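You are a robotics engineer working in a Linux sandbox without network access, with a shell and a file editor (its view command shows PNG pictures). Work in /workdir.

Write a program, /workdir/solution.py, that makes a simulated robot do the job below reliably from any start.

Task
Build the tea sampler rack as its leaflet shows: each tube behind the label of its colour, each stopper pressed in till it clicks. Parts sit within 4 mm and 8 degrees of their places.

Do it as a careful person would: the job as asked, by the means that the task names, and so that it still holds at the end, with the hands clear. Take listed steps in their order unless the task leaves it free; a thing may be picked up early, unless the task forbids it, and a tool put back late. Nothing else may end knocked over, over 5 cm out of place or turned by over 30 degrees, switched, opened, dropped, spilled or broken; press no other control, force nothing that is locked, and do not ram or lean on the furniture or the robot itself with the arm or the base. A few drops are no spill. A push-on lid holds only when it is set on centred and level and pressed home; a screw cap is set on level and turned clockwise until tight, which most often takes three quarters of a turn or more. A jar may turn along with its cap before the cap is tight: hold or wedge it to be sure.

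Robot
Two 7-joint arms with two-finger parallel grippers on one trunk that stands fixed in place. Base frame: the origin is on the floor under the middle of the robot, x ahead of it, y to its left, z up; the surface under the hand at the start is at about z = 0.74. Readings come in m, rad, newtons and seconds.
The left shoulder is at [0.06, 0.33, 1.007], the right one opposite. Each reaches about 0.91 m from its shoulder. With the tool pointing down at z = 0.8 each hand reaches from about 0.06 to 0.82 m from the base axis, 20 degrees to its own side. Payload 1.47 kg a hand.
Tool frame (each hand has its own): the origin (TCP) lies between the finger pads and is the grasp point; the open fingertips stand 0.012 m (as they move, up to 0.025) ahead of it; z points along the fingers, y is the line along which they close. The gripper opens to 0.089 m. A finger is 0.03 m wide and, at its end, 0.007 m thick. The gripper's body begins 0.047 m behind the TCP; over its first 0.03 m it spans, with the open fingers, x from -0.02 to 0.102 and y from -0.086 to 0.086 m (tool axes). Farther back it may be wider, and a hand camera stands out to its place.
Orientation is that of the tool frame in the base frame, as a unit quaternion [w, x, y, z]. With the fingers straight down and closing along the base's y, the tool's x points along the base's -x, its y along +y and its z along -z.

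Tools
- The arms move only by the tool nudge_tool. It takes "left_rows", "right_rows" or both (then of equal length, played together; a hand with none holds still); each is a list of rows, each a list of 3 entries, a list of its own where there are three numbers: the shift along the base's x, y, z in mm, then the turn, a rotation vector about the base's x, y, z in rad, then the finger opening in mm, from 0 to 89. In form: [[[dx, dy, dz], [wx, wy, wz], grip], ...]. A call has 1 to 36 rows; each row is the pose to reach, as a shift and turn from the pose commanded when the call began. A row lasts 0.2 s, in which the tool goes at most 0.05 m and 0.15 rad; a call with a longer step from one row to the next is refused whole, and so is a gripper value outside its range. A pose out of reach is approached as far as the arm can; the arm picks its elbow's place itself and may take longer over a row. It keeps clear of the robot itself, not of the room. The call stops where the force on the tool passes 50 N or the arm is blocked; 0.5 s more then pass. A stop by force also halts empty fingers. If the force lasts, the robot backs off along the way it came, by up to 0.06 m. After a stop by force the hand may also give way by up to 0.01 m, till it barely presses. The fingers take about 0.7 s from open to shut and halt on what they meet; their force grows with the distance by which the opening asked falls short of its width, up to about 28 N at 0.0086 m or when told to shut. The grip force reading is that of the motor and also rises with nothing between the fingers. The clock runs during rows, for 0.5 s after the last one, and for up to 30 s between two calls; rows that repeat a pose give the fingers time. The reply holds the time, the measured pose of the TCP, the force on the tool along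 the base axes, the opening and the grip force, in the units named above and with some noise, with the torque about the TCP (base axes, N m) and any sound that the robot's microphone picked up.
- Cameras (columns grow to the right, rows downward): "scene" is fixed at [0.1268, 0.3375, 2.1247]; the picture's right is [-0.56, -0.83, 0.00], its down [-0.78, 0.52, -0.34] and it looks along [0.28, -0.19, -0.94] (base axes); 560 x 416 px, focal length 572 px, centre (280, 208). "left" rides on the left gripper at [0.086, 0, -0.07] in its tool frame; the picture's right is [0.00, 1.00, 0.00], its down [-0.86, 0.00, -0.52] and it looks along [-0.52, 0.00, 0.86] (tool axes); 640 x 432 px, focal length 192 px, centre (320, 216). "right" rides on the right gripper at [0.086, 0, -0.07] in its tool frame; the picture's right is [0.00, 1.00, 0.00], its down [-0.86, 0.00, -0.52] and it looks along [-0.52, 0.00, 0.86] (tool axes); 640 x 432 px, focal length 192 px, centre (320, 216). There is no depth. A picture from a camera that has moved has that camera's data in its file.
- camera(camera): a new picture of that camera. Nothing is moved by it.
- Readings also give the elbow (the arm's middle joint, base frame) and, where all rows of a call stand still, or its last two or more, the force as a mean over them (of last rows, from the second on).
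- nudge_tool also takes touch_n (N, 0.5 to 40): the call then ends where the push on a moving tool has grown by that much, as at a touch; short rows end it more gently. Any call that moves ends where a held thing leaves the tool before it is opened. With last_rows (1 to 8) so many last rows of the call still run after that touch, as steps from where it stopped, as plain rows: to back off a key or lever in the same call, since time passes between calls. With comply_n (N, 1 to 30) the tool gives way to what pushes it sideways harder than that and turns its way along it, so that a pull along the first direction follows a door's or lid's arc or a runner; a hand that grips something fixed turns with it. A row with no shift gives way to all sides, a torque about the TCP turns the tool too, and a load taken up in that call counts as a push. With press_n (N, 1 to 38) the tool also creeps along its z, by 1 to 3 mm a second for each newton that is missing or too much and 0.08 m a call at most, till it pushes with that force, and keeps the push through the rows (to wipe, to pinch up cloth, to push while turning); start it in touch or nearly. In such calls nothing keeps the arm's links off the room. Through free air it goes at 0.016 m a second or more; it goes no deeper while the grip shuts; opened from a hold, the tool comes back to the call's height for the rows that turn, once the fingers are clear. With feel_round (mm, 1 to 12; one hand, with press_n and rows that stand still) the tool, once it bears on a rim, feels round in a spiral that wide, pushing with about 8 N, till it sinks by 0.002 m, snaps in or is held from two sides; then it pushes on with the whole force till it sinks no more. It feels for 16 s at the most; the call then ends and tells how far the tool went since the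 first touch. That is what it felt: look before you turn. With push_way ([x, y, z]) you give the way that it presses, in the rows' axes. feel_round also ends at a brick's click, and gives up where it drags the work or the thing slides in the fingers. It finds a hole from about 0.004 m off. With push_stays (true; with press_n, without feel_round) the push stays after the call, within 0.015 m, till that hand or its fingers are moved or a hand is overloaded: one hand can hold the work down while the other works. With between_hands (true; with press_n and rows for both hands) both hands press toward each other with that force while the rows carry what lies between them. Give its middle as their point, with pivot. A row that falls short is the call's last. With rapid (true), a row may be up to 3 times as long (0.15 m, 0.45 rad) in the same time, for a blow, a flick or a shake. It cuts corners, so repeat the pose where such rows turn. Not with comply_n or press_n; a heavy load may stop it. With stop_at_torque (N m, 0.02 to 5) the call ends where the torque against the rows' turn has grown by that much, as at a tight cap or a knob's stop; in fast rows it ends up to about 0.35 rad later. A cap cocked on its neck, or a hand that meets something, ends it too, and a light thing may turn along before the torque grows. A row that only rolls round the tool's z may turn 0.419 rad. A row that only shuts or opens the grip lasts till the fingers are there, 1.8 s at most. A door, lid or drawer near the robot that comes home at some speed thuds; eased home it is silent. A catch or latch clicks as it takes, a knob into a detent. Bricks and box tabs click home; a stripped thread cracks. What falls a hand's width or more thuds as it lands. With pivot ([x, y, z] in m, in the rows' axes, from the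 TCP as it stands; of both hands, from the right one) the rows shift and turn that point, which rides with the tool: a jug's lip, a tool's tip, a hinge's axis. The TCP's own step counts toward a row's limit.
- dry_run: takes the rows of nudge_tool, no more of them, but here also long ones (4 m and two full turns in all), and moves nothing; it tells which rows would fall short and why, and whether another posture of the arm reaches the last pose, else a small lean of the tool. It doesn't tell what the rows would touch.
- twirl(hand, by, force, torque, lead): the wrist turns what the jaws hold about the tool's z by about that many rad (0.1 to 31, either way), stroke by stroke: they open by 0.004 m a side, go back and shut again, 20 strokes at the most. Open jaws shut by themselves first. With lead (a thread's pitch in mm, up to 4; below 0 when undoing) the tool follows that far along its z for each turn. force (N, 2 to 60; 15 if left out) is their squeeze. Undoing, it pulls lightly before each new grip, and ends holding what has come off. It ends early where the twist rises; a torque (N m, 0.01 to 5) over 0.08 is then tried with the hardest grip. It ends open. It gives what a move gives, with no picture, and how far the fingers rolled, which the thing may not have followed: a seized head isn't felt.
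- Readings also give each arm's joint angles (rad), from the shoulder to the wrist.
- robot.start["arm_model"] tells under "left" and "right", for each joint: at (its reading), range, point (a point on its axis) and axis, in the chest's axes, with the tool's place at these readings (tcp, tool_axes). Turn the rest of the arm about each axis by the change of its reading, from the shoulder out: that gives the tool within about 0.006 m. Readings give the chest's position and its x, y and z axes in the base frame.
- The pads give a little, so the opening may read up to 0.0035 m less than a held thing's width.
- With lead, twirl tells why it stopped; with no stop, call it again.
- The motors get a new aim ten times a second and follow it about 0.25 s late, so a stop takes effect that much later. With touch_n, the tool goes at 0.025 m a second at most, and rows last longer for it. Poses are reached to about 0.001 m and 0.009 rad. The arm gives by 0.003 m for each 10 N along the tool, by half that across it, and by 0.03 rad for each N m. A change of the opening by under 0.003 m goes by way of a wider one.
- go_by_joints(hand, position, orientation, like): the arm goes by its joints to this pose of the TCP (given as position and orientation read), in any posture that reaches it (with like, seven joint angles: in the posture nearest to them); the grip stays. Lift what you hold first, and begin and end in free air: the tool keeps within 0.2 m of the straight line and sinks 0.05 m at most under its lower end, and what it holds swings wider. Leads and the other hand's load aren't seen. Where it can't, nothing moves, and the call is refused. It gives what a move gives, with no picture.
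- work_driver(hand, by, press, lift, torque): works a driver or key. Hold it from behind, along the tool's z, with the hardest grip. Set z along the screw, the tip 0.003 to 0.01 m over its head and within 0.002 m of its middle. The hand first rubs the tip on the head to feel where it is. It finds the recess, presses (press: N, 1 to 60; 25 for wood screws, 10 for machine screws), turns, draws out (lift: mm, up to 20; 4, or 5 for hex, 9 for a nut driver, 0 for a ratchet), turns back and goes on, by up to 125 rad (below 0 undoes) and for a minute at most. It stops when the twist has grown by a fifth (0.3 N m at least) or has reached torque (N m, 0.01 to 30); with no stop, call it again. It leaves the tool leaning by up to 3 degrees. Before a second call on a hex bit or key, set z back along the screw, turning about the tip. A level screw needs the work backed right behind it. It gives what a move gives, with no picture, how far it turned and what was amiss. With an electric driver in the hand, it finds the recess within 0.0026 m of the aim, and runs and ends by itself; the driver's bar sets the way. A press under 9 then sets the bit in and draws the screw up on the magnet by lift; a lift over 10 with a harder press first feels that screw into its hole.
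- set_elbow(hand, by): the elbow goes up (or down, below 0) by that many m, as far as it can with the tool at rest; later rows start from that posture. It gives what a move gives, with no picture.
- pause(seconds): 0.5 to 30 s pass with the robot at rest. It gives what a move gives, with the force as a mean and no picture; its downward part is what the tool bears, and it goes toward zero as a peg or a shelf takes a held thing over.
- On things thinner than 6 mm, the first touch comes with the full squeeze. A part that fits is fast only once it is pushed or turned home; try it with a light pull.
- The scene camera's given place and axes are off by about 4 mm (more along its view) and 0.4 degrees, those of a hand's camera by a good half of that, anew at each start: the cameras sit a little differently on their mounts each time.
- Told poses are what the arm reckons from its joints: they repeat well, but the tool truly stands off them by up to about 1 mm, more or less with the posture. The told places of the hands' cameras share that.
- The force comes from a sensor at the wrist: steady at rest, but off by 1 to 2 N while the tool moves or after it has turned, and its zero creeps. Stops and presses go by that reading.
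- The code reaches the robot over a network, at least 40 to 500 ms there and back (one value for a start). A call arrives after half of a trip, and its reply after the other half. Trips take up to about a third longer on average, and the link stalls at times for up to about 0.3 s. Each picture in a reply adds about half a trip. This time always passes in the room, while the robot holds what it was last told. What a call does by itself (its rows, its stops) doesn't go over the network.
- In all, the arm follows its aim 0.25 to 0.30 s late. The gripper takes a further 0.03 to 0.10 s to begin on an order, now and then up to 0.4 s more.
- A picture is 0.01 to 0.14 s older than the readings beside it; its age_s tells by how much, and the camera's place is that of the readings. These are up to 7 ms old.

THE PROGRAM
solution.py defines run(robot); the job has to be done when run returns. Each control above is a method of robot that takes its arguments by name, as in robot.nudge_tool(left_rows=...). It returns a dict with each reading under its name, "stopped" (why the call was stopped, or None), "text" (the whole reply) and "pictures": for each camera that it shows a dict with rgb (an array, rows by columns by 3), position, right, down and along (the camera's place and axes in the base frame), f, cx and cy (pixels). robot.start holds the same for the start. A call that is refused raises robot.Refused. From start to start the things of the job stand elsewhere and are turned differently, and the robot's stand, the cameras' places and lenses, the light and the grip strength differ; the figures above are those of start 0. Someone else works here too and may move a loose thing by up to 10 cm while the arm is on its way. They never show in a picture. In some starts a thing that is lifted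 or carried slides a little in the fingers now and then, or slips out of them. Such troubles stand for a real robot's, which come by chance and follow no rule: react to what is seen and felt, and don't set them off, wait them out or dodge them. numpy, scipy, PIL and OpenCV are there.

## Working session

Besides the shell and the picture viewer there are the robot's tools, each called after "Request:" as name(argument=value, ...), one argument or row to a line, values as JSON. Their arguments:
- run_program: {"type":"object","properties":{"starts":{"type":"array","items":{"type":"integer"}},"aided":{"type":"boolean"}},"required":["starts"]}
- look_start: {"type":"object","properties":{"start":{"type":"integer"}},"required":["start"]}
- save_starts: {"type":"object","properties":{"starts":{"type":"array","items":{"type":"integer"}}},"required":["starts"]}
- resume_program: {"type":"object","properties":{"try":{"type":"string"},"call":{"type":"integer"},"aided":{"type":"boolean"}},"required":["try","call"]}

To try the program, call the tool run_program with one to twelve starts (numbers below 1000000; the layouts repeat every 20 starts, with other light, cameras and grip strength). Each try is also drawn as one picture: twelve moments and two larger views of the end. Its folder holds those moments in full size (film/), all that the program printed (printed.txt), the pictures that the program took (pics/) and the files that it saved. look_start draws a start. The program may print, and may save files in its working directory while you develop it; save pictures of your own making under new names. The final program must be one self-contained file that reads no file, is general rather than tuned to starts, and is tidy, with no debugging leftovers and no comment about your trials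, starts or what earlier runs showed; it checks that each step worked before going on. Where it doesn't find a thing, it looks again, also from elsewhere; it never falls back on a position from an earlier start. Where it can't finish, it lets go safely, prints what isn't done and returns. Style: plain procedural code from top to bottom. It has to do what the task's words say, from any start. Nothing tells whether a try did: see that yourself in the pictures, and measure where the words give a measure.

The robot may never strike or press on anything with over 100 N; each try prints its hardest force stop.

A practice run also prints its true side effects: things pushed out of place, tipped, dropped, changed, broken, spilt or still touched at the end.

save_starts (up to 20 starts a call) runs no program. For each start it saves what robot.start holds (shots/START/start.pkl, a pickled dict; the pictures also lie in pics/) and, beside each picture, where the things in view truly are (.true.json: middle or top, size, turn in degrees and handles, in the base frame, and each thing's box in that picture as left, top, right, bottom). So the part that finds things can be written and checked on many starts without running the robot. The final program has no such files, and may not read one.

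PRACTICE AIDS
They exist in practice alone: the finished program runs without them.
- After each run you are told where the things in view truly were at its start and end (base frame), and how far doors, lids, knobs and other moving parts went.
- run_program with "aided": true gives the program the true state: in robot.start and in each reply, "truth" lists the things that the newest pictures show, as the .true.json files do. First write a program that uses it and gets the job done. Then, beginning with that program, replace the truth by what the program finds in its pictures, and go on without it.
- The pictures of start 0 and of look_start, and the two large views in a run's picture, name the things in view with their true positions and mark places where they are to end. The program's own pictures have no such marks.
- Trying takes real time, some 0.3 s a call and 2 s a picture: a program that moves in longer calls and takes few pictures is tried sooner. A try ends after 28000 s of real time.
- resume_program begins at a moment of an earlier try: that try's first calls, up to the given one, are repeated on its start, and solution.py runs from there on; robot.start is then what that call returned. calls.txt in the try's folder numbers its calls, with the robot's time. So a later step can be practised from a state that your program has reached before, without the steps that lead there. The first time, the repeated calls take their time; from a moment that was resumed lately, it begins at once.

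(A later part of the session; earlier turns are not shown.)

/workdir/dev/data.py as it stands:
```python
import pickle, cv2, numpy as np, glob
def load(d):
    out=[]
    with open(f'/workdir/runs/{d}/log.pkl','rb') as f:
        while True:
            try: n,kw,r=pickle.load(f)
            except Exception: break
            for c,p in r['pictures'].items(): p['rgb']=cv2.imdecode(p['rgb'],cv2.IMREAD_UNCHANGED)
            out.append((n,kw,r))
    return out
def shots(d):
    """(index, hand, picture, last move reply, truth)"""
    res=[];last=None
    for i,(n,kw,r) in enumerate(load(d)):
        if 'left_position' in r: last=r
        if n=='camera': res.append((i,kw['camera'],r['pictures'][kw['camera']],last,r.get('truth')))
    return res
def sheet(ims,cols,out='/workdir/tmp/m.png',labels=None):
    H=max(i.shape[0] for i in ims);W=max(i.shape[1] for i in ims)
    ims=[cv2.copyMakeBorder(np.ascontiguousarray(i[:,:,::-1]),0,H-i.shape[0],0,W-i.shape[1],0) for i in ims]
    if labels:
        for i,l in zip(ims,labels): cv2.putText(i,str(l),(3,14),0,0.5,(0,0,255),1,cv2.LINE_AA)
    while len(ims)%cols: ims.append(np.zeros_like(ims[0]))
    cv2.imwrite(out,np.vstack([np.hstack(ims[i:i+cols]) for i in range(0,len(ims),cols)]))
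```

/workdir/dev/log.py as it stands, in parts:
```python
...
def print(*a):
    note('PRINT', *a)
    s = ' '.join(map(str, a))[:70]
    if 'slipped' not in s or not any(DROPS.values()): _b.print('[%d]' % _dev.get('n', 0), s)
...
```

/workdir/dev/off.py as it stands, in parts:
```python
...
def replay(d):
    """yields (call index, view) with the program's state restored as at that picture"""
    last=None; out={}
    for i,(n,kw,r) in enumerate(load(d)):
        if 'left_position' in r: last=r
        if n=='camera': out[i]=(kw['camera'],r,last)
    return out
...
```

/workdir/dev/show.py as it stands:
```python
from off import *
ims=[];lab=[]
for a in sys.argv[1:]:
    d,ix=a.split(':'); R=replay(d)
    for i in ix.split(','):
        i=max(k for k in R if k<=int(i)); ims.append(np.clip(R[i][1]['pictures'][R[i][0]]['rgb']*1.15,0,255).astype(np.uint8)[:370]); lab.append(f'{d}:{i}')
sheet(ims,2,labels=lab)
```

```bash
cd /workdir/runs; for s in 0 2 3 8 13 18; do echo "=== $s"; grep -v 'stray?' 012_start$s/notes.txt | sed -e "s/\['red', 'cream', 'green', 'yellow', 'blue'\]//" -e "s/('tube'[^)]*), //g" -e "s/('stop[^)]*), //g" | cut -c1-220 | head -42; done
```

```text
=== 0
[11] survey  [('bloc', '', [0.509, 0.295], 0.0, ''), ('rail', '', [0.564, -0.018], 1.38, ''), ('post', '', [0.427, -0.317], 0.91, ''), ('post', '', [0.346, -0.173], 0.73, '')]
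[17] calibrated left [ 1.   2.4  3.4 -1.1  0.4 -1.6] agree 1.00
[24] calibrated right [-1.2 -1.5 -2.4  0.5 -1.6  0. ] agree 1.00
[24] == post (-0.1185, 0.0) t=53
[27] post  [-3.5 -1.1] agree 1.00 of 95 score 1.00
[27] pick post right turn 1.61 lean 0.00 cost 0.03 [0.035, -0.188, 0.002, 2.553, 0.002, 0.782, -1.531]
[29] post  [ 0.3 -0.4] agree 0.97 of 101 score 1.00
[30] opening 0.016
[31] DEV DROP post None step None row 1 of 19 [ 0.423 -0.318  0.782]
[32]    t=70.5 heard=None stopped=DEV DROP
[32] PRINT Trouble: the post slipped out of the fingers.
[43] survey  [('bloc', '', [0.509, 0.297], 0.0, ''), ('rail', '', [0.567, -0.015], 1.47, ''), ('post', '', [0.35, -0.17], 1.0, ''), ('post', None, [0.426, -0.319], 0.99, 'S')]
[50] TRUTH [('ck post', [0.425, -0.317, 0.779], 0)]
[50] PRINT Trouble: there is no post where one seemed to be.
[59] survey  [('bloc', '', [0.509, 0.297], 0.0, ''), ('rail', '', [0.567, -0.015], 1.48, ''), ('post', '', [0.349, -0.169], 0.99, ''), ('post', None, [0.714, 0.377], 0.41, 'S')]
[65] TRUTH []
[65] PRINT Trouble: there is no post where one seemed to be.
[75] survey  [('bloc', '', [0.509, 0.297], 0.0, ''), ('rail', '', [0.567, -0.015], 1.45, ''), ('post', '', [0.349, -0.17], 1.0, ''), ('post', None, [0.712, 0.177], 0.6, 'S')]
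[82] TRUTH []
[85] stray score 0.20
[85] pick post left turn 1.42 lean -0.00 cost 5.04 [0.311, 0.771, -0.286, 1.229, 0.216, 1.175, -1.84]
[86]    t=241.0 heard=None stopped=stopped in row 4 (left hand): the force on the tool changed by as much as was as
[86] PRINT Trouble: the left hand was stopped: stopped in row 4 (left hand): the force on the tool changed by as much as was asked; the commanded pose now lies on the row's line, as far along as the tool got.
[96] survey  [('bloc', '', [0.509, 0.297], 0.0, ''), ('rail', '', [0.567, -0.015], 1.46, ''), ('post', '', [0.349, -0.17], 0.99, '')]
[96] == post (-0.1185, 0.0) t=258
[99] post  [ 0.1 -0.1] agree 1.00 of 95 score 1.00
[99] pick post right turn 1.55 lean 0.00 cost 0.04 [-0.052, -0.38, 0.564, 2.672, 0.283, 0.817, -1.813]
[101] post  [0.5 0.1] agree 0.95 of 101 score 0.96
[102] opening 0.016
[106] TRUTH held post [ 0.3  0.4 -0.4] tilt 1 thought 0
[106] rack foot [-0.3  0.5] 0.15 deg agree 1.00 of 115
[106] place post right turn 1.61 cost 0.06 [-0.028, -0.11, 0.691, 2.552, 0.122, 0.672, -1.623]
[107] lower [-0.4 -0.8 -0.1] sag [0.7 0.4] [-0.1, 0.1, 0.0] False None
[108]    t=299.3 heard=None stopped=stopped in row 10 (right hand): the force on the tool changed by as much as was 
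[108] lower [0.5 0.4 2. ] sag [0.8 1. ] [0.6, -0.2, 0.4] True None
[111] TRUTH seat post [0.3 0.6 0. ] tilt 0 thought 0
[111] seated post [ 0.5  0.3 -0.4] score 0.98
[111] == post (0.1185, 0.0) t=302
[111] PRINT Trouble: no loose post is to be seen.
[128] rack foot [0.3 0.3] -0.03 deg agree 1.00 of 350
[128] seated post [0.  0.4 0. ] score 1.00
[128] survey  [('bloc', '', [0.509, 0.297], 0.0, ''), ('rail', '', [0.567, -0.015], 1.48, ''), ('post', None, [0.694, 0.087], 0.45, 'S')]
=== 2
[11] survey  [('bloc', '', [0.411, 0.279], 0.0, ''), ('rail', '', [0.529, -0.122], 1.43, ''), ('post', '', [0.385, -0.219], 1.0, ''), ('post', '', [0.303, -0.333], 0.99, '')]
[18] calibrated left [-0.8 -0.3  1.5 -2.4 -2.5 -1.4] agree 1.00
[26] calibrated right [ 2.6 -0.4  0.3 -1.7  0.9  0.6] agree 1.00
[26] == post (-0.1185, 0.0) t=53
[29] post  [1.9 2.1] agree 1.00 of 95 score 1.00
[29] pick post right turn 1.38 lean 0.00 cost 0.01 [0.412, -0.276, -0.087, 2.635, -0.028, 0.78, -1.74]
[31] post  [-0.  -0.8] agree 0.86 of 101 score 1.00
[32] opening 0.0161
[33] DEV DROP post None step None row 1 of 10 [ 0.387 -0.217  0.782]
[34]    t=69.4 heard=None stopped=DEV DROP
[34] PRINT Trouble: the post slipped out of the fingers.
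[45] survey  [('bloc', '', [0.413, 0.277], 0.0, ''), ('rail', '', [0.531, -0.119], 1.44, ''), ('post', '', [0.304, -0.33], 0.98, ''), ('post', None, [0.383, -0.219], 0.96, 'S')]
[52] TRUTH [('ck post', [0.386, -0.218, 0.779], 0)]
[52] == post (-0.1185, 0.0) t=113
[55] post  [0.2 0.1] agree 0.99 of 95 score 1.00
[55] pick post right turn 1.52 lean 0.00 cost 0.01 [0.394, -0.276, -0.068, 2.635, -0.024, 0.785, -1.602]
[57] post  [ 0.1 -0.9] agree 0.88 of 101 score 0.96
[58] opening 0.0156
[59] DEV DROP post None step None row 3 of 10 [ 0.393 -0.199  0.782]
[60]    t=132.9 heard=None stopped=DEV DROP
[60] PRINT Trouble: the post slipped out of the fingers.
[71] survey  [('bloc', '', [0.412, 0.277], 0.0, ''), ('rail', '', [0.531, -0.119], 1.45, ''), ('post', '', [0.304, -0.33], 1.0, ''), ('post', None, [0.412, -0.237], 0.95, 'S')]
[78] TRUTH [('ck post', [0.44, -0.209, 0.748], 90), ('stopper', [0.45, -0.231, 0.752], 0)]
[78] brush right [-0.71  0.71  0.  ] [ 0.451 -0.2    0.783] yaw -0.79 lean 0.00 cost 1.55
[81]    t=197.5 heard=None stopped=stopped in row 14 (right hand): the force on the tool changed by as much as was 
[90] TRUTH [('ck post', [0.429, -0.197, 0.748], 90)]
[93] stray score 0.73
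[93] pick post right turn 2.79 lean -0.26 cost 3.41 [0.251, 0.147, 0.162, 2.238, -0.12, 1.012, -0.232]
[95] stray score 0.54
[96] opening 0.0161
[97] set down post [0.48  0.102 0.789] turn 2.37 lean 1.40 cost 2.66
[101] TRUTH held post [-2.3  0.2  5.4] tilt 5 thought 1
[102]    t=245.0 heard=None stopped=stopped in row 6 (right hand): the force on the tool changed by as much as was a
[102] lower [ 0.  -0.3  7.3] sag [0.4 0.2] [0.0, 0.1, 1.0] True None
[112] TRUTH [('ck post', [0.48, 0.129, 0.779], 0)]
[112] == post (-0.1185, 0.0) t=267
[116] post  [ 0.6 -1.5] agree 0.96 of 95 score 1.00
[116] pick post right turn 1.57 lean 0.00 cost 0.21 [-0.241, -0.731, 0.278, 2.937, 0.223, 0.927, -1.737]
[118] post  [0.1 0.2] agree 0.88 of 101 score 1.00
[119] opening 0.0161
[120] DEV DROP post None step None row 17 of 19 [ 0.419 -0.131  0.782]
[121]    t=292.4 heard=None stopped=DEV DROP
=== 3
[11] survey  [('bloc', '', [0.511, 0.306], 0.0, ''), ('rail', '', [0.527, -0.028], 1.42, ''), ('post', '', [0.292, -0.211], 0.99, ''), ('post', '', [0.392, -0.172], 0.83, '')]
[18] calibrated left [-0.3 -2.7 -0.6  3.   2.1  1.1] agree 1.00
[25] calibrated right [0.2 1.9 2.7 0.9 1.1 1.6] agree 1.00
[25] == post (-0.1185, 0.0) t=51
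[28] post  [ 2.7 -0.6] agree 1.00 of 95 score 0.90
[28] pick post right turn 1.49 lean 0.00 cost 0.04 [0.4, -0.19, 0.044, 2.557, 0.007, 0.773, -1.655]
[30] post  [ 0.2 -0.5] agree 0.94 of 101 score 0.93
[31] opening 0.016
[35] TRUTH held post [ 0.6  0.7 -0.1] tilt 0 thought 0
[35] rack foot [-0.4 -0.3] -0.01 deg agree 0.97 of 115
[35] place post right turn 0.94 cost 0.47 [0.63, 0.513, 0.295, 1.758, -0.185, 0.895, -2.079]
[36] lower [-0.1 -0.6  0. ] sag [-0.3  0.4] [0.0, 0.0, -0.1] False None
[37]    t=75.1 heard=None stopped=stopped in row 10 (right hand): the force on the tool changed by as much as was 
[37] lower [-0.2 -0.3  1.7] sag [-0.   0.8] [0.2, 0.0, 0.8] True None
[40] TRUTH seat post [-0.9 -0.4  0. ] tilt 0 thought 0
[40] seated post [0.  0.4 1. ] score 1.00
[40] == post (0.1185, 0.0) t=78
[43] post  [ 3.3 -0.8] agree 1.00 of 95 score 1.00
[43] pick post right turn 1.52 lean 0.00 cost 0.18 [0.353, -0.62, 0.134, 2.887, 0.098, 0.874, -1.693]
[45] post  [ 0.1 -0.4] agree 0.94 of 101 score 0.93
[46] opening 0.0156
[47] DEV DROP post None step None row 9 of 11 [ 0.347 -0.115  0.781]
[48]    t=95.8 heard=None stopped=DEV DROP
[48] PRINT Trouble: the right hand was stopped: DEV DROP.
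[48] set down post [ 0.3   -0.22   0.799] turn 1.48 lean -0.00 cost 0.71
[49] PRINT Trouble: the post slipped out of the fingers.
[66] rack foot [-0.   0.4] -0.06 deg agree 0.99 of 371
[66] seated post [-0.5 -0.4 -0.4] score 0.96
[66] survey  [('bloc', '', [0.508, 0.305], 0.0, ''), ('rail', '', [0.529, -0.028], 1.44, ''), ('post', None, [0.304, -0.212], 0.95, 'S')]
[74] TRUTH [('ck post', [0.338, -0.193, 0.748], 90)]
[77] stray score 0.74
[77] pick post right turn 3.12 lean -0.26 cost 1.73 [-0.014, -0.08, 0.478, 2.501, 0.031, 0.976, -0.044]
[79] stray score 0.49
[80] opening 0.016
[81] set down post [ 0.492 -0.254  0.789] turn 2.27 lean 1.40 cost 3.21
[85] TRUTH held post [-1.   0.7  4.5] tilt 5 thought 1
[86]    t=190.9 heard=None stopped=stopped in row 7 (right hand): the force on the tool changed by as much as was a
[86] lower [-0.6  0.3  5.7] sag [0.1 0.1] [0.1, -0.1, 0.9] True None
[95] TRUTH [('ck post', [0.504, -0.233, 0.779], 0)]
[95] PRINT Trouble: there is no post where one seemed to be.
[110] rack foot [0.5 0.5] 0.13 deg agree 0.99 of 371
[110] seated post [-0.6 -0.6 -0.3] score 1.00
=== 8
[11] survey  [('bloc', '', [0.391, 0.199], 0.0, ''), ('rail', '', [0.283, -0.161], 1.42, ''), ('post', '', [0.345, -0.322], 1.0, ''), ('post', '', [0.453, -0.305], 0.98, '')]
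[18] calibrated left [ 1.4 -0.1 -0.2  0.9  0.7 -0.2] agree 1.00
[25] calibrated right [-0.8 -0.2 -3.3  0.1 -0.3 -0.1] agree 1.00
[25] == post (-0.1185, 0.0) t=50
[28] post  [-1.7 -0.4] agree 1.00 of 95 score 1.00
[28] pick post right turn 1.11 lean 0.00 cost 0.09 [0.34, -0.112, -0.278, 2.47, -0.045, 0.778, -1.995]
[30] post  [ 0.4 -0.2] agree 0.86 of 101 score 1.00
[31] opening 0.016
[32] DEV DROP post None step None row 17 of 25 [ 0.474 -0.08   0.783]
[33]    t=69.4 heard=None stopped=DEV DROP
[33] PRINT Trouble: the post slipped out of the fingers.
[44] survey  [('bloc', '', [0.389, 0.201], 0.0, ''), ('rail', '', [0.28, -0.161], 1.41, ''), ('post', '', [0.342, -0.323], 0.99, ''), ('post', None, [0.451, -0.109], 0.99, 'S')]
[51] TRUTH [('ck foot', [0.454, -0.099, 0.751], 0), ('ck post', [0.476, -0.077, 0.77], 90)]
[51] brush left [-1.  0.  0.] [ 0.473 -0.083  0.803] yaw 0.00 lean 0.00 cost 0.60
[55]    t=135.8 heard=None stopped=stopped in row 14 (left hand): the force on the tool changed by as much as was a
[65] TRUTH [('ck foot', [0.454, -0.099, 0.751], 0), ('ck post', [0.467, -0.077, 0.77], 90)]
[65] brush left [-0.97 -0.26  0.  ] [ 0.463 -0.083  0.804] yaw 0.26 lean 0.00 cost 0.46
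[69]    t=177.3 heard=None stopped=stopped in row 14 (left hand): the force on the tool changed by as much as was a
[79] TRUTH [('ck foot', [0.454, -0.099, 0.751], 0), ('ck post', [0.464, -0.08, 0.77], 90)]
[82] stray score 0.70
[82] pick post right turn 2.22 lean -0.00 cost 0.55 [-1.183, -0.581, 1.627, 2.169, 0.679, 1.049, -1.421]
[85] stray score 0.07
[85] PRINT Trouble: the post is not between the fingers.
[97] survey  [('bloc', '', [0.389, 0.201], 0.0, ''), ('rail', '', [0.28, -0.161], 1.42, ''), ('post', '', [0.342, -0.323], 0.99, ''), ('post', None, [0.636, 0.107], 0.47, 'S')]
[103] TRUTH [('ck post', [0.464, -0.08, 0.77], 90)]
[103] PRINT Trouble: there is no post where one seemed to be.
[113] survey  [('bloc', '', [0.389, 0.2], 0.0, ''), ('rail', '', [0.28, -0.161], 1.41, ''), ('post', '', [0.343, -0.322], 1.0, ''), ('post', None, [0.441, -0.112], 0.99, 'S')]
[119] TRUTH [('ck foot', [0.454, -0.099, 0.751], 0), ('ck post', [0.464, -0.08, 0.77], 90)]
[119] brush right [ 0.87 -0.5   0.  ] [ 0.46  -0.087  0.801] yaw -0.52 lean 0.00 cost 0.31
[122]    t=325.3 heard=None stopped=stopped in row 13 (right hand): the force on the tool changed by as much as was 
[131] TRUTH [('ck foot', [0.454, -0.099, 0.751], 0), ('ck post', [0.479, -0.088, 0.77], 90)]
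[131] brush left [-1.  0.  0.] [ 0.475 -0.094  0.803] yaw 0.00 lean 0.00 cost 0.61
[136]    t=364.0 heard=None stopped=stopped in row 14 (left hand): the force on the tool changed by as much as was a
[146] TRUTH [('ck foot', [0.454, -0.099, 0.751], 0), ('ck post', [0.474, -0.088, 0.77], 90)]
[150] stray score 0.01
[150] PRINT Trouble: the post is not where it was.
[162] survey  [('bloc', '', [0.389, 0.201], 0.0, ''), ('rail', '', [0.28, -0.161], 1.4, ''), ('post', '', [0.342, -0.323], 0.99, ''), ('post', None, [0.45, -0.118], 0.98, 'S')]
[169] TRUTH [('ck foot', [0.454, -0.099, 0.751], 0), ('ck post', [0.474, -0.088, 0.77], 90)]
[169] brush left [-1.  0.  0.] [ 0.47  -0.093  0.805] yaw 0.00 lean 0.00 cost 0.60
[174]    t=474.2 heard=None stopped=stopped in row 14 (left hand): the force on the tool changed by as much as was a
[184] TRUTH [('ck foot', [0.454, -0.099, 0.751], 0), ('ck post', [0.463, -0.088, 0.77], 90)]
[184] brush left [-1.  0.  0.] [ 0.46  -0.093  0.803] yaw 0.00 lean 0.00 cost 0.57
=== 13
[11] survey  [('bloc', '', [0.501, 0.246], 0.0, ''), ('rail', '', [0.548, -0.053], 1.49, ''), ('post', '', [0.319, -0.238], 1.0, ''), ('post', '', [0.418, -0.303], 0.89, '')]
[18] calibrated left [-0.5 -2.3 -1.1  0.8  0.6  0.1] agree 1.00
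[25] calibrated right [ 0.7  0.  -4.7 -0.1  0.9 -0.2] agree 1.00
[25] == post (-0.1185, 0.0) t=56
[28] post  [-1.6  0.7] agree 0.98 of 95 score 1.00
[28] pick post right turn 1.38 lean 0.00 cost 0.02 [0.29, -0.223, -0.218, 2.581, -0.066, 0.78, -1.709]
[30] post  [-0.3 -0.1] agree 0.68 of 101 score 1.00
[31] opening 0.0161
[35] TRUTH held post [ 1.8 -0.4  0.3] tilt 0 thought 0
[35] rack foot [-0.  -0.2] 0.11 deg agree 1.00 of 125
[35] place post right turn 1.17 cost 0.41 [0.653, 0.438, 0.171, 1.854, -0.098, 0.86, -1.899]
[36] lower [-0.2 -0.5 -0.8] sag [ 0.3 -0. ] [0.2, -0.1, -0.1] False None
[37]    t=84.1 heard=None stopped=stopped in row 10 (right hand): the force on the tool changed by as much as was 
[37] lower [ 0.8 -0.4  2.1] sag [0.4 0.5] [0.4, 0.1, 0.5] True None
[40] TRUTH seat post [-1.   0.6  0. ] tilt 0 thought 0
[40] seated post [-0.3 -0.6 -2.4] score 0.95
[40] == post (0.1185, 0.0) t=87
[43] post  [-2.   1.3] agree 0.98 of 95 score 1.00
[43] pick post right turn 1.39 lean 0.00 cost 0.15 [0.382, -0.552, -0.042, 2.848, -0.031, 0.846, -1.728]
[45] post  [ 0.8 -0.6] agree 0.85 of 101 score 0.97
[46] opening 0.0155
[47] DEV DROP post None step None row 3 of 11 [ 0.315 -0.215  0.782]
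[48]    t=105.2 heard=None stopped=DEV DROP
[48] PRINT Trouble: the post slipped out of the fingers.
[66] rack foot [0.8 0. ] 0.01 deg agree 1.00 of 314
[66] seated post [-0.6 -0.6 -0.3] score 1.00
[66] survey  [('bloc', '', [0.499, 0.245], 0.0, ''), ('rail', '', [0.546, -0.053], 1.51, ''), ('post', None, [0.313, -0.23], 0.99, 'S')]
[72] TRUTH [('ck post', [0.314, -0.228, 0.779], 0)]
[72] PRINT Trouble: there is no post where one seemed to be.
[89] rack foot [0.7 0.1] -0.03 deg agree 1.00 of 362
[89] seated post [-0.6 -0.6 -0.3] score 1.00
[89] survey  [('bloc', '', [0.499, 0.245], 0.0, ''), ('rail', '', [0.546, -0.053], 1.49, ''), ('stop', '', [0.471, -0.211], 0.84, '')]
[89] == post (0.1185, 0.0) t=210
[89] PRINT Trouble: no loose post is to be seen.
[105] rack foot [ 0.8 -0.1] 0.02 deg agree 1.00 of 363
[105] seated post [-0.6 -0.5 -0. ] score 1.00
[105] survey  [('bloc', '', [0.499, 0.245], 0.0, ''), ('rail', '', [0.546, -0.053], 1.51, ''), ('post', None, [0.65, 0.299], 0.45, 'S')]
[112] TRUTH []
[115] stray score 0.30
[115] pick post left turn 3.23 lean 0.78 cost 9.00 [0.916, 0.515, -0.766, 2.049, 2.178, 0.091, -1.754]
[117]    t=317.0 heard=None stopped=stopped in row 9 (left hand): the force on the tool changed by as much as was as
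[117] PRINT Trouble: the left hand was stopped: stopped in row 9 (left hand): the force on the tool changed by as much as was asked; the commanded pose now lies on the row's line, as far along as the tool got.
=== 18
[11] survey  [('bloc', '', [0.661, 0.228], 0.0, ''), ('rail', '', [0.68, -0.025], 1.4, ''), ('post', '', [0.495, -0.266], 0.96, ''), ('post', '', [0.45, -0.21], 0.92, '')]
[18] calibrated left [ 0.2  0.6 -2.4 -2.1 -1.2 -1.6] agree 1.00
[25] calibrated right [-1.1 -0.2  1.   1.2 -0.8  0.2] agree 1.00
[25] == post (-0.1185, 0.0) t=59
[28] post  [ 0.  -1.7] agree 1.00 of 95 score 1.00
[28] pick post right turn 1.61 lean 0.00 cost 0.12 [0.424, -0.059, -0.131, 2.417, -0.007, 0.784, -1.531]
[30] post  [-0.1 -0.1] agree 0.86 of 95 score 1.00
[31] opening 0.0155
[32] DEV DROP post None step None row 21 of 24 [0.567 0.017 0.782]
[33]    t=79.7 heard=None stopped=DEV DROP
[33] PRINT Trouble: the post slipped out of the fingers.
[44] survey  [('bloc', '', [0.66, 0.228], 0.0, ''), ('rail', '', [0.68, -0.027], 1.44, ''), ('post', '', [0.496, -0.269], 0.99, ''), ('post', None, [0.562, 0.003], 0.98, 'S')]
[50] TRUTH [('ck post', [0.535, 0.033, 0.77], 90)]
[50] brush left [ 0.5  -0.87  0.  ] [0.54  0.027 0.801] yaw 2.09 lean 0.00 cost 0.49
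[53]    t=144.7 heard=None stopped=stopped in row 14 (left hand): the force on the tool changed by as much as was a
[62] TRUTH [('ck post', [0.537, 0.031, 0.77], 90)]
[62] brush left [ 0.5  -0.87  0.  ] [0.541 0.026 0.802] yaw 2.09 lean 0.00 cost 0.49
[65]    t=178.3 heard=None stopped=stopped in row 13 (left hand): the force on the tool changed by as much as was a
[74] TRUTH [('ck post', [0.54, 0.027, 0.77], 90)]
[74] PRINT Trouble: there is no post where one seemed to be.
[84] survey  [('bloc', '', [0.654, 0.229], 0.0, ''), ('rail', '', [0.68, -0.027], 1.39, ''), ('post', '', [0.495, -0.268], 0.96, ''), ('post', None, [0.68, 0.161], 0.73, 'S')]
[91] TRUTH [('ck post', [0.54, 0.027, 0.77], 90), ('le tube', [0.687, 0.164, 0.803], 0)]
[91] brush left [ 0.5  -0.87  0.  ] [0.72  0.269 0.784] yaw 1.83 lean 0.00 cost 14.23
[91] PRINT Trouble: no hand gets at the post.
[101] survey  [('bloc', '', [0.66, 0.228], 0.0, ''), ('rail', '', [0.68, -0.027], 1.44, ''), ('post', '', [0.496, -0.268], 0.99, ''), ('post', None, [0.701, -0.287], 0.35, 'S')]
[107] TRUTH [('ck post', [0.54, 0.027, 0.77], 90), ('stopper', [0.69, -0.279, 0.752], 0)]
[107] PRINT Trouble: there is no post where one seemed to be.
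[116] survey  [('bloc', '', [0.666, 0.227], 0.0, ''), ('rail', '', [0.68, -0.027], 1.44, ''), ('post', '', [0.496, -0.269], 0.96, ''), ('post', None, [0.791, 0.212], 0.62, 'S')]
[122] TRUTH [('ck post', [0.54, 0.027, 0.77], 90), ('le tube', [0.695, 0.223, 0.803], 0), ('g block', [0.668, 0.227, 0.754], 0)]
[125] stray score 0.11
[125] PRINT Trouble: the post is not where it was.
[135] survey  [('bloc', '', [0.654, 0.229], 0.0, ''), ('rail', '', [0.68, -0.027], 1.38, ''), ('post', '', [0.495, -0.268], 0.95, '')]
[135] == post (-0.1185, 0.0) t=391
[138] post  [-0.2  0.2] agree 1.00 of 95 score 1.00
[138] pick post right turn 1.45 lean 0.00 cost 0.18 [0.375, 0.037, -0.234, 2.306, 0.014, 0.798, -1.7]
[140] post  [-0.  -0.4] agree 0.92 of 101 score 1.00
[141] opening 0.0158
[142] DEV DROP post None step None row 18 of 25 [ 0.556 -0.039  0.783]
[143]    t=429.7 heard=None stopped=DEV DROP
[143] PRINT Trouble: the post slipped out of the fingers.
[154] survey  [('bloc', '', [0.659, 0.228], 0.0, ''), ('rail', '', [0.68, -0.027], 1.43, ''), ('post', None, [0.547, -0.055], 0.91, 'S')]
[161] TRUTH [('ck post', [0.54, 0.027, 0.77], 90), ('ck post', [0.58, -0.076, 0.748], 90)]
```

```bash
cd /workdir/runs; for s in 2 18; do echo "=== $s"; grep -v 'stray?' 012_start$s/notes.txt | sed -e "s/\['red', 'cream', 'green', 'yellow', 'blue'\]//" -e "s/('tube'[^)]*), //g" -e "s/('stop[^)]*), //g" | cut -c1-160 | sed -n '43,68p'; done
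```

```text
=== 2
[121] PRINT Trouble: the right hand was stopped: DEV DROP.
[121] set down post [ 0.32 -0.18  0.8 ] turn 1.57 lean -0.01 cost 0.52
[122]    t=295.7 heard=None stopped=stopped in row 12 (right hand): the held thing left the tool; the commanded pose
[122] PRINT Trouble: the post slipped out of the fingers.
[133] survey  [('bloc', '', [0.413, 0.277], 0.0, ''), ('rail', '', [0.531, -0.119], 1.46, ''), ('post', '', [0.478, 0.129], 0.98, ''), ('post', None, [0.638, 0.
[139] TRUTH [('ck post', [0.353, -0.189, 0.748], 90)]
[142] stray score 0.00
[142] PRINT Trouble: the post is not where it was.
[153] survey  [('bloc', '', [0.412, 0.278], 0.0, ''), ('rail', '', [0.531, -0.119], 1.42, ''), ('post', '', [0.479, 0.129], 0.98, ''), ('post', None, [0.39, -0.
[160] TRUTH [('ck post', [0.353, -0.189, 0.748], 90)]
[163] stray score 0.69
[163] pick post right turn 0.66 lean -0.35 cost 1.78 [0.077, -0.524, 0.627, 2.99, 0.099, 0.354, -2.372]
[166] stray score 0.00
[166] PRINT Trouble: the post is not between the fingers.
[176] survey  [('bloc', '', [0.412, 0.277], 0.0, ''), ('rail', '', [0.531, -0.12], 1.41, ''), ('post', '', [0.478, 0.129], 0.98, ''), ('post', None, [0.451, -0.
[183] TRUTH [('ck post', [0.414, -0.196, 0.748], 90)]
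[186] stray score 0.73
[186] pick post right turn 0.56 lean -0.26 cost 2.60 [0.78, -0.23, -0.401, 2.751, -0.55, 0.435, -2.094]
[187]    t=488.2 heard=None stopped=stopped in row 17 (right hand): the force on the tool changed by as much as was 
[187] PRINT Trouble: the right hand was stopped: stopped in row 17 (right hand): the force on the tool changed by as much as was asked; the commanded pose now l
[197] survey  [('bloc', '', [0.413, 0.277], 0.0, ''), ('rail', '', [0.531, -0.119], 1.44, ''), ('post', '', [0.478, 0.129], 0.99, ''), ('post', None, [0.451, -0
[204] TRUTH [('ck post', [0.414, -0.196, 0.748], 90)]
[207] stray score 0.82
[207] pick post right turn 0.59 lean -0.18 cost 2.41 [0.869, -0.197, -0.489, 2.695, -0.393, 0.504, -2.215]
[209] stray score 0.80
[210] opening 0.0161
=== 18
[164] stray score 0.71
[164] pick post right turn 4.15 lean -0.26 cost 2.47 [0.651, 0.682, -0.391, 1.485, 0.473, 1.234, 0.682]
[166] stray score 0.65
[167] opening 0.0155
[168] set down post [ 0.582 -0.13   0.79 ] turn 2.98 lean 1.34 cost 1.36
[172] TRUTH held post [ 0.1 -0.3  2. ] tilt 2 thought 0
[173]    t=524.9 heard=None stopped=stopped in row 7 (right hand): the arm was blocked (forearm on something outside
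[173] lower [-3.5  1.6 24.1] sag [0.7 0.3] [-0.5, 0.2, -0.1] True None
[182] TRUTH [('ck post', [0.54, 0.027, 0.77], 90), ('ck post', [0.612, -0.065, 0.748], 90)]
[185] stray score 0.76
[185] pick post right turn 2.91 lean -0.18 cost 2.54 [0.354, 0.815, 0.176, 1.211, -0.175, 1.3, -0.14]
[187] stray score 0.75
[188] opening 0.0158
[189] set down post [ 0.584 -0.13   0.79 ] turn 2.98 lean 1.37 cost 1.31
[192]    t=572.8 heard=None stopped=stopped in row 6 (right hand): the arm was blocked (forearm on something outside
[192] PRINT Trouble: the right hand was stopped: stopped in row 6 (right hand): the arm was blocked (forearm on something outside); the commanded pose is now th
[193] set down post [ 0.584 -0.13   0.79 ] turn 2.98 lean 1.37 cost 1.29
[194]    t=576.1 heard=None stopped=stopped in row 6 (right hand): the arm was blocked (forearm on something outside
[194] PRINT Trouble: the right hand was stopped: stopped in row 6 (right hand): the arm was blocked (forearm on something outside); the commanded pose is now th
[195] set down post [ 0.584 -0.13   0.79 ] turn 2.98 lean 1.37 cost 1.29
[196]    t=579.4 heard=None stopped=stopped in row 6 (right hand): the arm was blocked (forearm on something outside
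[196] PRINT Trouble: the right hand was stopped: stopped in row 6 (right hand): the arm was blocked (forearm on something outside); the commanded pose is now th
[197] set down post [ 0.584 -0.13   0.79 ] turn 2.98 lean 1.37 cost 1.29
[198]    t=583.6 heard=None stopped=stopped in row 7 (right hand): the arm was blocked (forearm on something outside
[198] PRINT Trouble: the right hand was stopped: stopped in row 7 (right hand): the arm was blocked (forearm on something outside); the commanded pose is now th
[199] set down post [ 0.584 -0.13   0.79 ] turn 2.98 lean 1.37 cost 1.29
```

```bash
cd /workdir/dev; cat > e1.py <<'E'
import sys
from data import *
d,a,b=sys.argv[1],int(sys.argv[2]),int(sys.argv[3])
L=load(d)
for i in range(a,min(b+1,len(L))):
    n,kw,r=L[i]
    if n=='camera': continue
    h=kw.get('hand') or ('left' if 'left_rows' in kw else 'right')
    print(i,n,h,len(kw.get(h+'_rows',[])),r.get(h+'_position'),'F',r.get(h+'_force'),'E',r.get(h+'_elbow'),r.get(h+'_joint angles'),str(r['stopped'])[:70])
E
python3 e1.py 012_start18 167 176; python3 e1.py 012_start2 96 104;  python3 e1.py 012_start3 80 88; python3 - <<'E'
from data import *
L=load('012_start18'); m=L[0][2]['arm_model']; 
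for k,v in m['right'].items(): print(k,v)
E
```

```text
167 nudge_tool right 1 [0.59, -0.0827, 0.7696] F [-0.4, 0.5, 0.0] E [0.266, -0.202, 1.18] [0.63, 0.784, -0.351, 1.515, 0.511, 1.105, 0.641] None
168 nudge_tool right 4 [0.5894, -0.0832, 0.8094] F [-0.1, 0.0, -0.2] E [0.2559, -0.2091, 1.1951] [0.635, 0.719, -0.365, 1.504, 0.482, 1.176, 0.67] None
169 nudge_tool right 12 [0.582, -0.1302, 0.812] F [-0.3, 0.0, -0.1] E [0.256, -0.2159, 1.2] [0.592, 0.695, -0.278, 1.503, 0.138, 1.23, -0.234] None
170 nudge_tool right 15 [0.5813, -0.1303, 0.8336] F [-0.1, 0.3, -0.2] E [0.306, -0.4949, 1.037] [-0.744, 1.379, 1.045, 2.454, -0.248, -1.15, -1.148] None
171 nudge_tool right 8 [0.5817, -0.1304, 0.8029] F [0.0, 0.1, -0.4] E [0.3101, -0.491, 1.0129] [-0.719, 1.449, 0.976, 2.4, -0.328, -1.154, -1.141] None
173 nudge_tool right 8 [0.5787, -0.1289, 0.8105] F [-0.5, 0.2, -0.1] E [0.3101, -0.4908, 1.0192] [-0.721, 1.431, 0.983, 2.417, -0.328, -1.161, -1.131] stopped in row 7 (right hand): the arm was blocked (forearm on somethi
174 nudge_tool right 1 [0.5786, -0.1286, 0.8103] F [-0.2, 0.0, 0.3] E [0.3101, -0.4908, 1.0192] [-0.721, 1.431, 0.981, 2.417, -0.328, -1.161, -1.131] None
175 nudge_tool right 5 [0.5785, -0.129, 0.878] F [-0.3, 0.1, 0.3] E [0.297, -0.495, 1.079] [-0.775, 1.25, 1.133, 2.522, -0.147, -1.134, -1.103] None
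176 nudge_tool right 14 [0.5784, -0.1295, 0.9149] F [-0.2, 0.2, 0.0] E [0.203, -0.2971, 1.2659] [0.129, 0.342, 0.274, 1.765, -0.103, 1.049, -0.087] None
96 nudge_tool right 1 [0.4317, -0.1849, 0.769] F [-0.1, 0.0, 0.1] E [0.1899, -0.2868, 1.271] [0.26, 0.302, 0.15, 2.265, -0.169, 0.841, -0.187] None
97 nudge_tool right 4 [0.4325, -0.1847, 0.8093] F [0.0, -0.3, 0.1] E [0.1658, -0.294, 1.2828] [0.253, 0.209, 0.161, 2.248, -0.14, 0.948, -0.215] None
98 nudge_tool right 23 [0.4805, 0.1022, 0.8463] F [-0.1, 0.7, -0.9] E [0.2409, -0.1729, 1.183] [0.641, 0.768, 0.335, 1.295, -0.405, 1.346, -0.518] None
99 nudge_tool right 16 [0.4799, 0.102, 0.83] F [0.9, 2.4, -3.5] E [0.319, -0.4702, 0.9639] [-0.668, 1.667, 1.285, 2.173, -0.091, 0.026, -1.724] None
100 nudge_tool right 8 [0.4799, 0.102, 0.7998] F [0.0, 0.0, 0.0] E [0.3169, -0.4671, 0.9439] [-0.661, 1.731, 1.244, 2.133, -0.12, 0.042, -1.766] None
102 nudge_tool right 8 [0.4802, 0.1018, 0.7919] F [0.0, 0.1, 1.0] E [0.3159, -0.466, 0.9379] [-0.661, 1.749, 1.236, 2.121, -0.129, 0.047, -1.777] stopped in row 6 (right hand): the force on the tool changed by as muc
103 nudge_tool right 1 [0.4801, 0.1019, 0.7918] F [-0.3, 0.0, 0.2] E [0.3159, -0.466, 0.9379] [-0.661, 1.749, 1.236, 2.121, -0.129, 0.047, -1.777] None
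104 nudge_tool right 5 [0.4796, 0.1023, 0.8601] F [0.2, -0.1, -0.2] E [0.3202, -0.4721, 0.9839] [-0.674, 1.606, 1.323, 2.204, -0.089, 0.017, -1.656] None
80 nudge_tool right 1 [0.3492, -0.187, 0.7681] F [-0.2, -0.6, 0.4] E [0.143, -0.307, 1.2922] [-0.009, 0.124, 0.464, 2.541, -0.096, 0.757, 0.058] None
81 nudge_tool right 4 [0.3491, -0.1869, 0.8079] F [-0.1, 0.3, -0.3] E [0.106, -0.3059, 1.2999] [-0.01, -0.002, 0.475, 2.525, -0.01, 0.883, -0.009] None
82 nudge_tool right 14 [0.4917, -0.254, 0.8091] F [-0.6, 0.1, 0.0] E [0.193, -0.3279, 1.2731] [-0.147, 0.297, 0.415, 2.162, -0.386, 0.935, -0.511] None
83 nudge_tool right 16 [0.4916, -0.2543, 0.8302] F [1.2, 1.1, -1.1] E [0.1909, -0.4339, 1.253] [-0.806, 0.431, 0.445, 2.499, 1.614, 1.196, -2.904] None
84 nudge_tool right 8 [0.4917, -0.2539, 0.8] F [0.1, -0.4, 0.2] E [0.211, -0.4521, 1.233] [-0.787, 0.545, 0.417, 2.456, 1.609, 1.173, -2.972] None
86 nudge_tool right 8 [0.4912, -0.2535, 0.791] F [0.1, -0.1, 0.9] E [0.217, -0.456, 1.226] [-0.78, 0.578, 0.41, 2.443, 1.609, 1.166, -2.995] stopped in row 7 (right hand): the force on the tool changed by as muc
87 nudge_tool right 1 [0.4918, -0.2545, 0.7909] F [0.0, 0.1, 0.1] E [0.217, -0.456, 1.226] [-0.78, 0.579, 0.408, 2.442, 1.607, 1.168, -2.993] None
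88 nudge_tool right 5 [0.4914, -0.2541, 0.8587] F [-0.1, -0.1, -0.1] E [0.1712, -0.4119, 1.271] [-0.806, 0.316, 0.452, 2.534, 1.623, 1.227, -2.827] None
at [1.29329, -0.7669, -0.70407, 2.13576, -0.46705, 1.63101, -2.42897]
range [[-3.05433, 3.05433], [-2.02458, 2.05949], [-3.05433, 3.05433], [-0.05236, 3.15905], [-3.05433, 3.05433], [-1.65806, 3.10669], [-3.05433, 3.05433]]
point [[0.06, -0.33, 0.0], [0.06, -0.33, 0.0], [0.0043, -0.5255, 0.211], [0.0449, -0.5071, 0.2388], [0.323, -0.3125, 0.3288], [0.323, -0.3125, 0.3288], [0.3805, -0.2627, 0.2319]]
axis [[0.0, 0.0, 1.0], [-0.9618, 0.2739, 0.0], [-0.1901, -0.6673, 0.7201], [-0.6054, 0.6571, 0.4492], [0.7546, 0.6534, 0.0612], [-0.6546, 0.756, -0.0002], [0.001, 0.0005, -1.0]]
slides [False, False, False, False, False, False, False]
tcp [0.3807, -0.2626, 0.0821]
tool_axes [[-1.0, -0.001, -0.001], [-0.001, 1.0, 0.0005], [0.001, 0.0005, -1.0]]
```

```bash
cd /workdir/dev; python3 show.py 012_start18:172 012_start2:101 012_start8:85,150 012_start2:142,166; ls ../runs/012_start18 | head
```

```text
calls.txt
film
film.png
log.pkl
notes.txt
pics
printed.txt
solution.py
```

View /workdir/tmp/m.png

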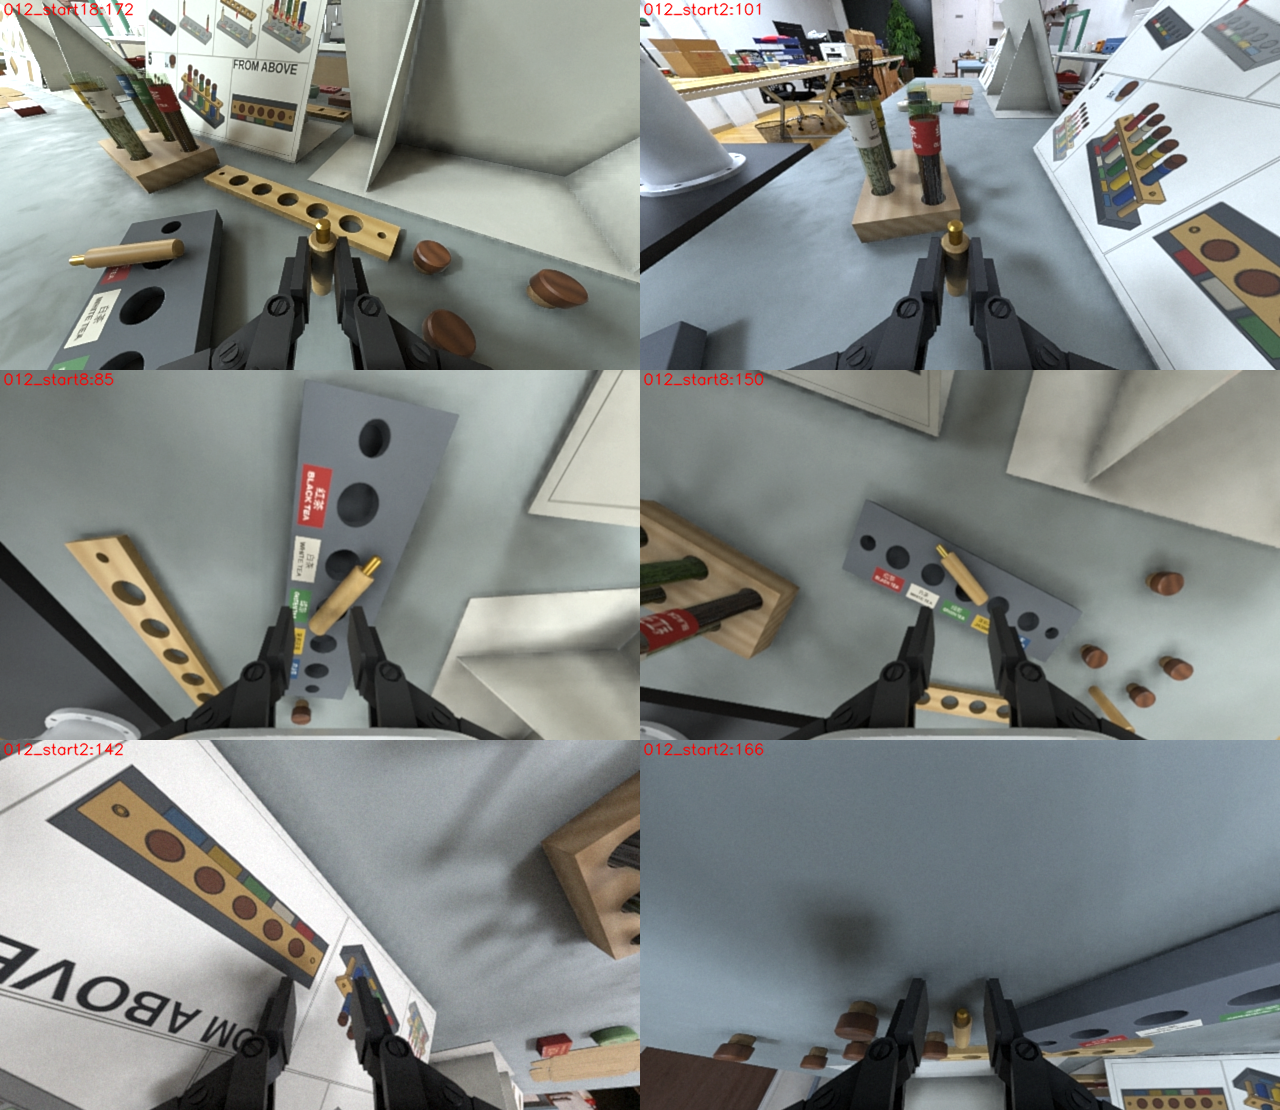

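```bash
cd /workdir/dev; cat cases.py; grep -n 'stray?' ../runs/012_start8/notes.txt | grep -E '^\S+\[(51|65|79|103|119|146)\]' | cut -c1-120 | head -30; python3 - <<'E'
from data import *
L=load('012_start8')
for t in L[79][2]['truth']: print(t)
E
```

```text
from off import *
import re, ast
def cases():
    out=[]
    for s in (9,10,12,13,14,15):
        d='009_start%d'%s; R=replay(d); txt=open(f'../runs/{d}/notes.txt').read()
        n=int(re.search(r'\[(\d+)\] OVERVIEW',txt).group(1))
        ov=[R[k] for k in sorted(R) if k>n][:4]
        cl=[(int(a),ast.literal_eval(b)) for a,b in re.findall(r'\[(\d+)\] CLOSE (.*)',txt)]
        for j,(i,t) in enumerate(cl):
            end=cl[j+1][0] if j+1<len(cl) else 9999
            recs=[R[k] for k in sorted(R) if i<k<=end]
            if len(recs)==3: out.append(dict(run=d,i=i,t=t,kind=t['name'].split()[-1],colour=t['name'].split()[0] if 'sample' in t['name'] else None,recs=recs,ov=ov))
    return out
if __name__=='__main__':
    pickle.dump(cases(),open('cases.pkl','wb'))
15:[51] stray? post None [ 0.477 -0.077  0.771] tilt 87 score 0.93 True True
19:[65] stray? post None [ 0.468 -0.077  0.771] tilt 95 score 0.95 True True
23:[79] stray? post None [ 0.46  -0.101  0.743] tilt 149 score 0.95 False False
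24:[79] stray? post None [ 0.465 -0.095  0.748] tilt 137 score 0.92 False False
25:[79] stray? post None [ 0.468 -0.078  0.765] tilt 73 score 0.92 True False
26:[79] stray? post None [ 0.466 -0.093  0.749] tilt 133 score 0.91 False False
27:[79] stray? post None [ 0.468 -0.079  0.765] tilt 73 score 0.90 True False
28:[79] stray? post None [ 0.468 -0.079  0.764] tilt 73 score 0.89 True False
29:[79] stray? post None [ 0.465 -0.084  0.764] tilt 108 score 0.89 True False
30:[79] stray? post None [ 0.474 -0.075  0.755] tilt 40 score 0.84 False False
31:[79] stray? post None [ 0.422 -0.12   0.746] tilt 130 score 0.77 False False
32:[79] stray? post None [ 0.427 -0.133  0.737] tilt 153 score 0.66 False True
33:[79] stray? post None [ 0.446 -0.087  0.799] tilt 35 score 0.62 True True
44:[103] stray? post None [0.642 0.106 0.8  ] tilt 11 score 0.55 False True
45:[103] stray? post None [0.642 0.106 0.8  ] tilt 12 score 0.55 False True
46:[103] stray? post None [0.643 0.106 0.799] tilt 12 score 0.55 False True
47:[103] stray? post None [0.637 0.05  0.803] tilt 108 score 0.54 False True
48:[103] stray? post None [0.64  0.083 0.804] tilt 59 score 0.50 False True
49:[103] stray? post None [0.638 0.156 0.775] tilt 162 score 0.44 True True
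50:[103] stray? post None [0.636 0.005 0.778] tilt 152 score 0.42 True True
51:[103] stray? post None [0.638 0.157 0.767] tilt 161 score 0.38 False True
52:[103] stray? post None [0.642 0.075 0.775] tilt 11 score 0.36 True True
57:[119] stray? post None [ 0.46  -0.099  0.744] tilt 147 score 0.92 False False
58:[119] stray? post None [ 0.467 -0.079  0.764] tilt 73 score 0.92 True False
59:[119] stray? post None [ 0.463 -0.097  0.747] tilt 143 score 0.91 False False
60:[119] stray? post None [ 0.467 -0.079  0.765] tilt 73 score 0.91 True False
61:[119] stray? post None [ 0.464 -0.095  0.748] tilt 139 score 0.91 False False
62:[119] stray? post None [ 0.457 -0.105  0.739] tilt 157 score 0.89 False False
63:[119] stray? post None [ 0.464 -0.082  0.767] tilt 104 score 0.87 True True
72:[146] stray? post None [ 0.477 -0.087  0.765] tilt 73 score 0.93 True False
{'name': 'slate rack foot', 'centre': [0.454, -0.099, 0.751], 'size': [0.27, 0.08, 0.022], 'yaw': -104.0, 'tilt': 0, 'foot_top_z': [0.74, 0.762]}
{'name': 'rack post', 'centre': [0.342, -0.321, 0.779], 'size': [0.016, 0.016, 0.078], 'yaw': -93.0, 'tilt': 0, 'foot_top_z': [0.74, 0.818]}
{'name': 'rack post', 'centre': [0.464, -0.08, 0.77], 'size': [0.016, 0.016, 0.078], 'yaw': 142.0, 'tilt': 90, 'foot_top_z': [0.759, 0.781]}
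{'name': 'rack rail', 'centre': [0.28, -0.16, 0.745], 'size': [0.264, 0.042, 0.01], 'yaw': 92.0, 'tilt': 0, 'foot_top_z': [0.74, 0.75]}
{'name': 'red sample tube', 'centre': [0.39, 0.135, 0.803], 'size': [0.025, 0.025, 0.115], 'yaw': -113.0, 'tilt': 0, 'foot_top_z': [0.746, 0.861]}
{'name': 'cream sample tube', 'centre': [0.35, 0.185, 0.803], 'size': [0.025, 0.025, 0.115], 'yaw': -113.0, 'tilt': 0, 'foot_top_z': [0.746, 0.861]}
{'name': 'green sample tube', 'centre': [0.414, 0.191, 0.803], 'size': [0.025, 0.025, 0.115], 'yaw': -113.0, 'tilt': 0, 'foot_top_z': [0.746, 0.861]}
{'name': 'yellow sample tube', 'centre': [0.374, 0.24, 0.803], 'size': [0.025, 0.025, 0.115], 'yaw': -113.0, 'tilt': 0, 'foot_top_z': [0.746, 0.861]}
{'name': 'blue sample tube', 'centre': [0.437, 0.246, 0.803], 'size': [0.025, 0.025, 0.115], 'yaw': -113.0, 'tilt': 0, 'foot_top_z': [0.746, 0.861]}
{'name': 'tube stopper', 'centre': [0.404, -0.283, 0.752], 'size': [0.028, 0.028, 0.024], 'yaw': 49.0, 'tilt': 0, 'foot_top_z': [0.74, 0.763]}
{'name': 'tube stopper', 'centre': [0.29, -0.34, 0.752], 'size': [0.028, 0.028, 0.024], 'yaw': -117.0, 'tilt': 0, 'foot_top_z': [0.74, 0.763]}
{'name': 'tube stopper', 'centre': [0.359, -0.376, 0.752], 'size': [0.028, 0.028, 0.024], 'yaw': -97.0, 'tilt': 0, 'foot_top_z': [0.74, 0.763]}
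{'name': 'tube stopper', 'centre': [0.412, -0.4, 0.752], 'size': [0.028, 0.028, 0.024], 'yaw': -83.0, 'tilt': 0, 'foot_top_z': [0.74, 0.763]}
{'name': 'tube stopper', 'centre': [0.516, -0.321, 0.752], 'size': [0.028, 0.028, 0.024], 'yaw': -94.0, 'tilt': 0, 'foot_top_z': [0.74, 0.763]}
{'name': 'filling block', 'centre': [0.388, 0.201, 0.754], 'size': [0.17, 0.106, 0.028], 'yaw': -113.0, 'tilt': 0, 'foot_top_z': [0.74, 0.768]}
{'name': 'leaflet', 'centre': [0.681, -0.32, 0.873], 'size': [0.42, 0.193, 0.265], 'yaw': 90.0, 'tilt': 0, 'foot_top_z': [0.74, 1.005]}
```

```bash
cd /workdir/dev; mkdir -p bak3; cp p*.py log.py bak3/; cat > cases2.py <<'E'
from off import *
import re, ast, glob, os
def cases(runs):
    out=[]
    for d in runs:
        R=replay(d); txt=open(f'../runs/{d}/notes.txt').read(); ks=sorted(R)
        first=[R[k] for k in ks[:4]]; known=R[ks[4]][1]['state']
        for m in re.finditer(r'\[(\d+)\] (TRUTH \[|survey )',txt):
            i=int(m.group(1)); before=[k for k in ks if k<=i]
            if i<20: continue
            st=R[before[-1]][1]['state']
            if m.group(2)=='survey ':
                n=7 if st['built'] or 'rack' in ''.join(re.findall(r'\[%d\] (\w+)'%i,txt)) else 4
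                after=[k for k in ks if k>i]
                if not after: continue
                out.append(dict(run=d,i=i,what='survey',recs=[R[k] for k in before[-n:]],first=first,known=known,after=R[after[0]][1]['state']))
            else: out.append(dict(run=d,i=i,what='inspect',recs=[R[k] for k in before[-3:]],first=first,known=known,after=st))
    return out
if __name__=='__main__':
    C=cases([os.path.basename(p) for a in sys.argv[2:] for p in sorted(glob.glob('../runs/'+a))]); print(len(C),sum(c['what']=='inspect' for c in C))
    pickle.dump(C,open(sys.argv[1],'wb'))
E
python3 cases2.py c012.pkl '012_*'; ls -la c012.pkl cases.pkl
```

```text
95 49
-rw-r--r-- 1 agent agent 364540218 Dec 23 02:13 c012.pkl
-rw-r--r-- 1 agent agent 108346728 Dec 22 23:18 cases.pkl
```

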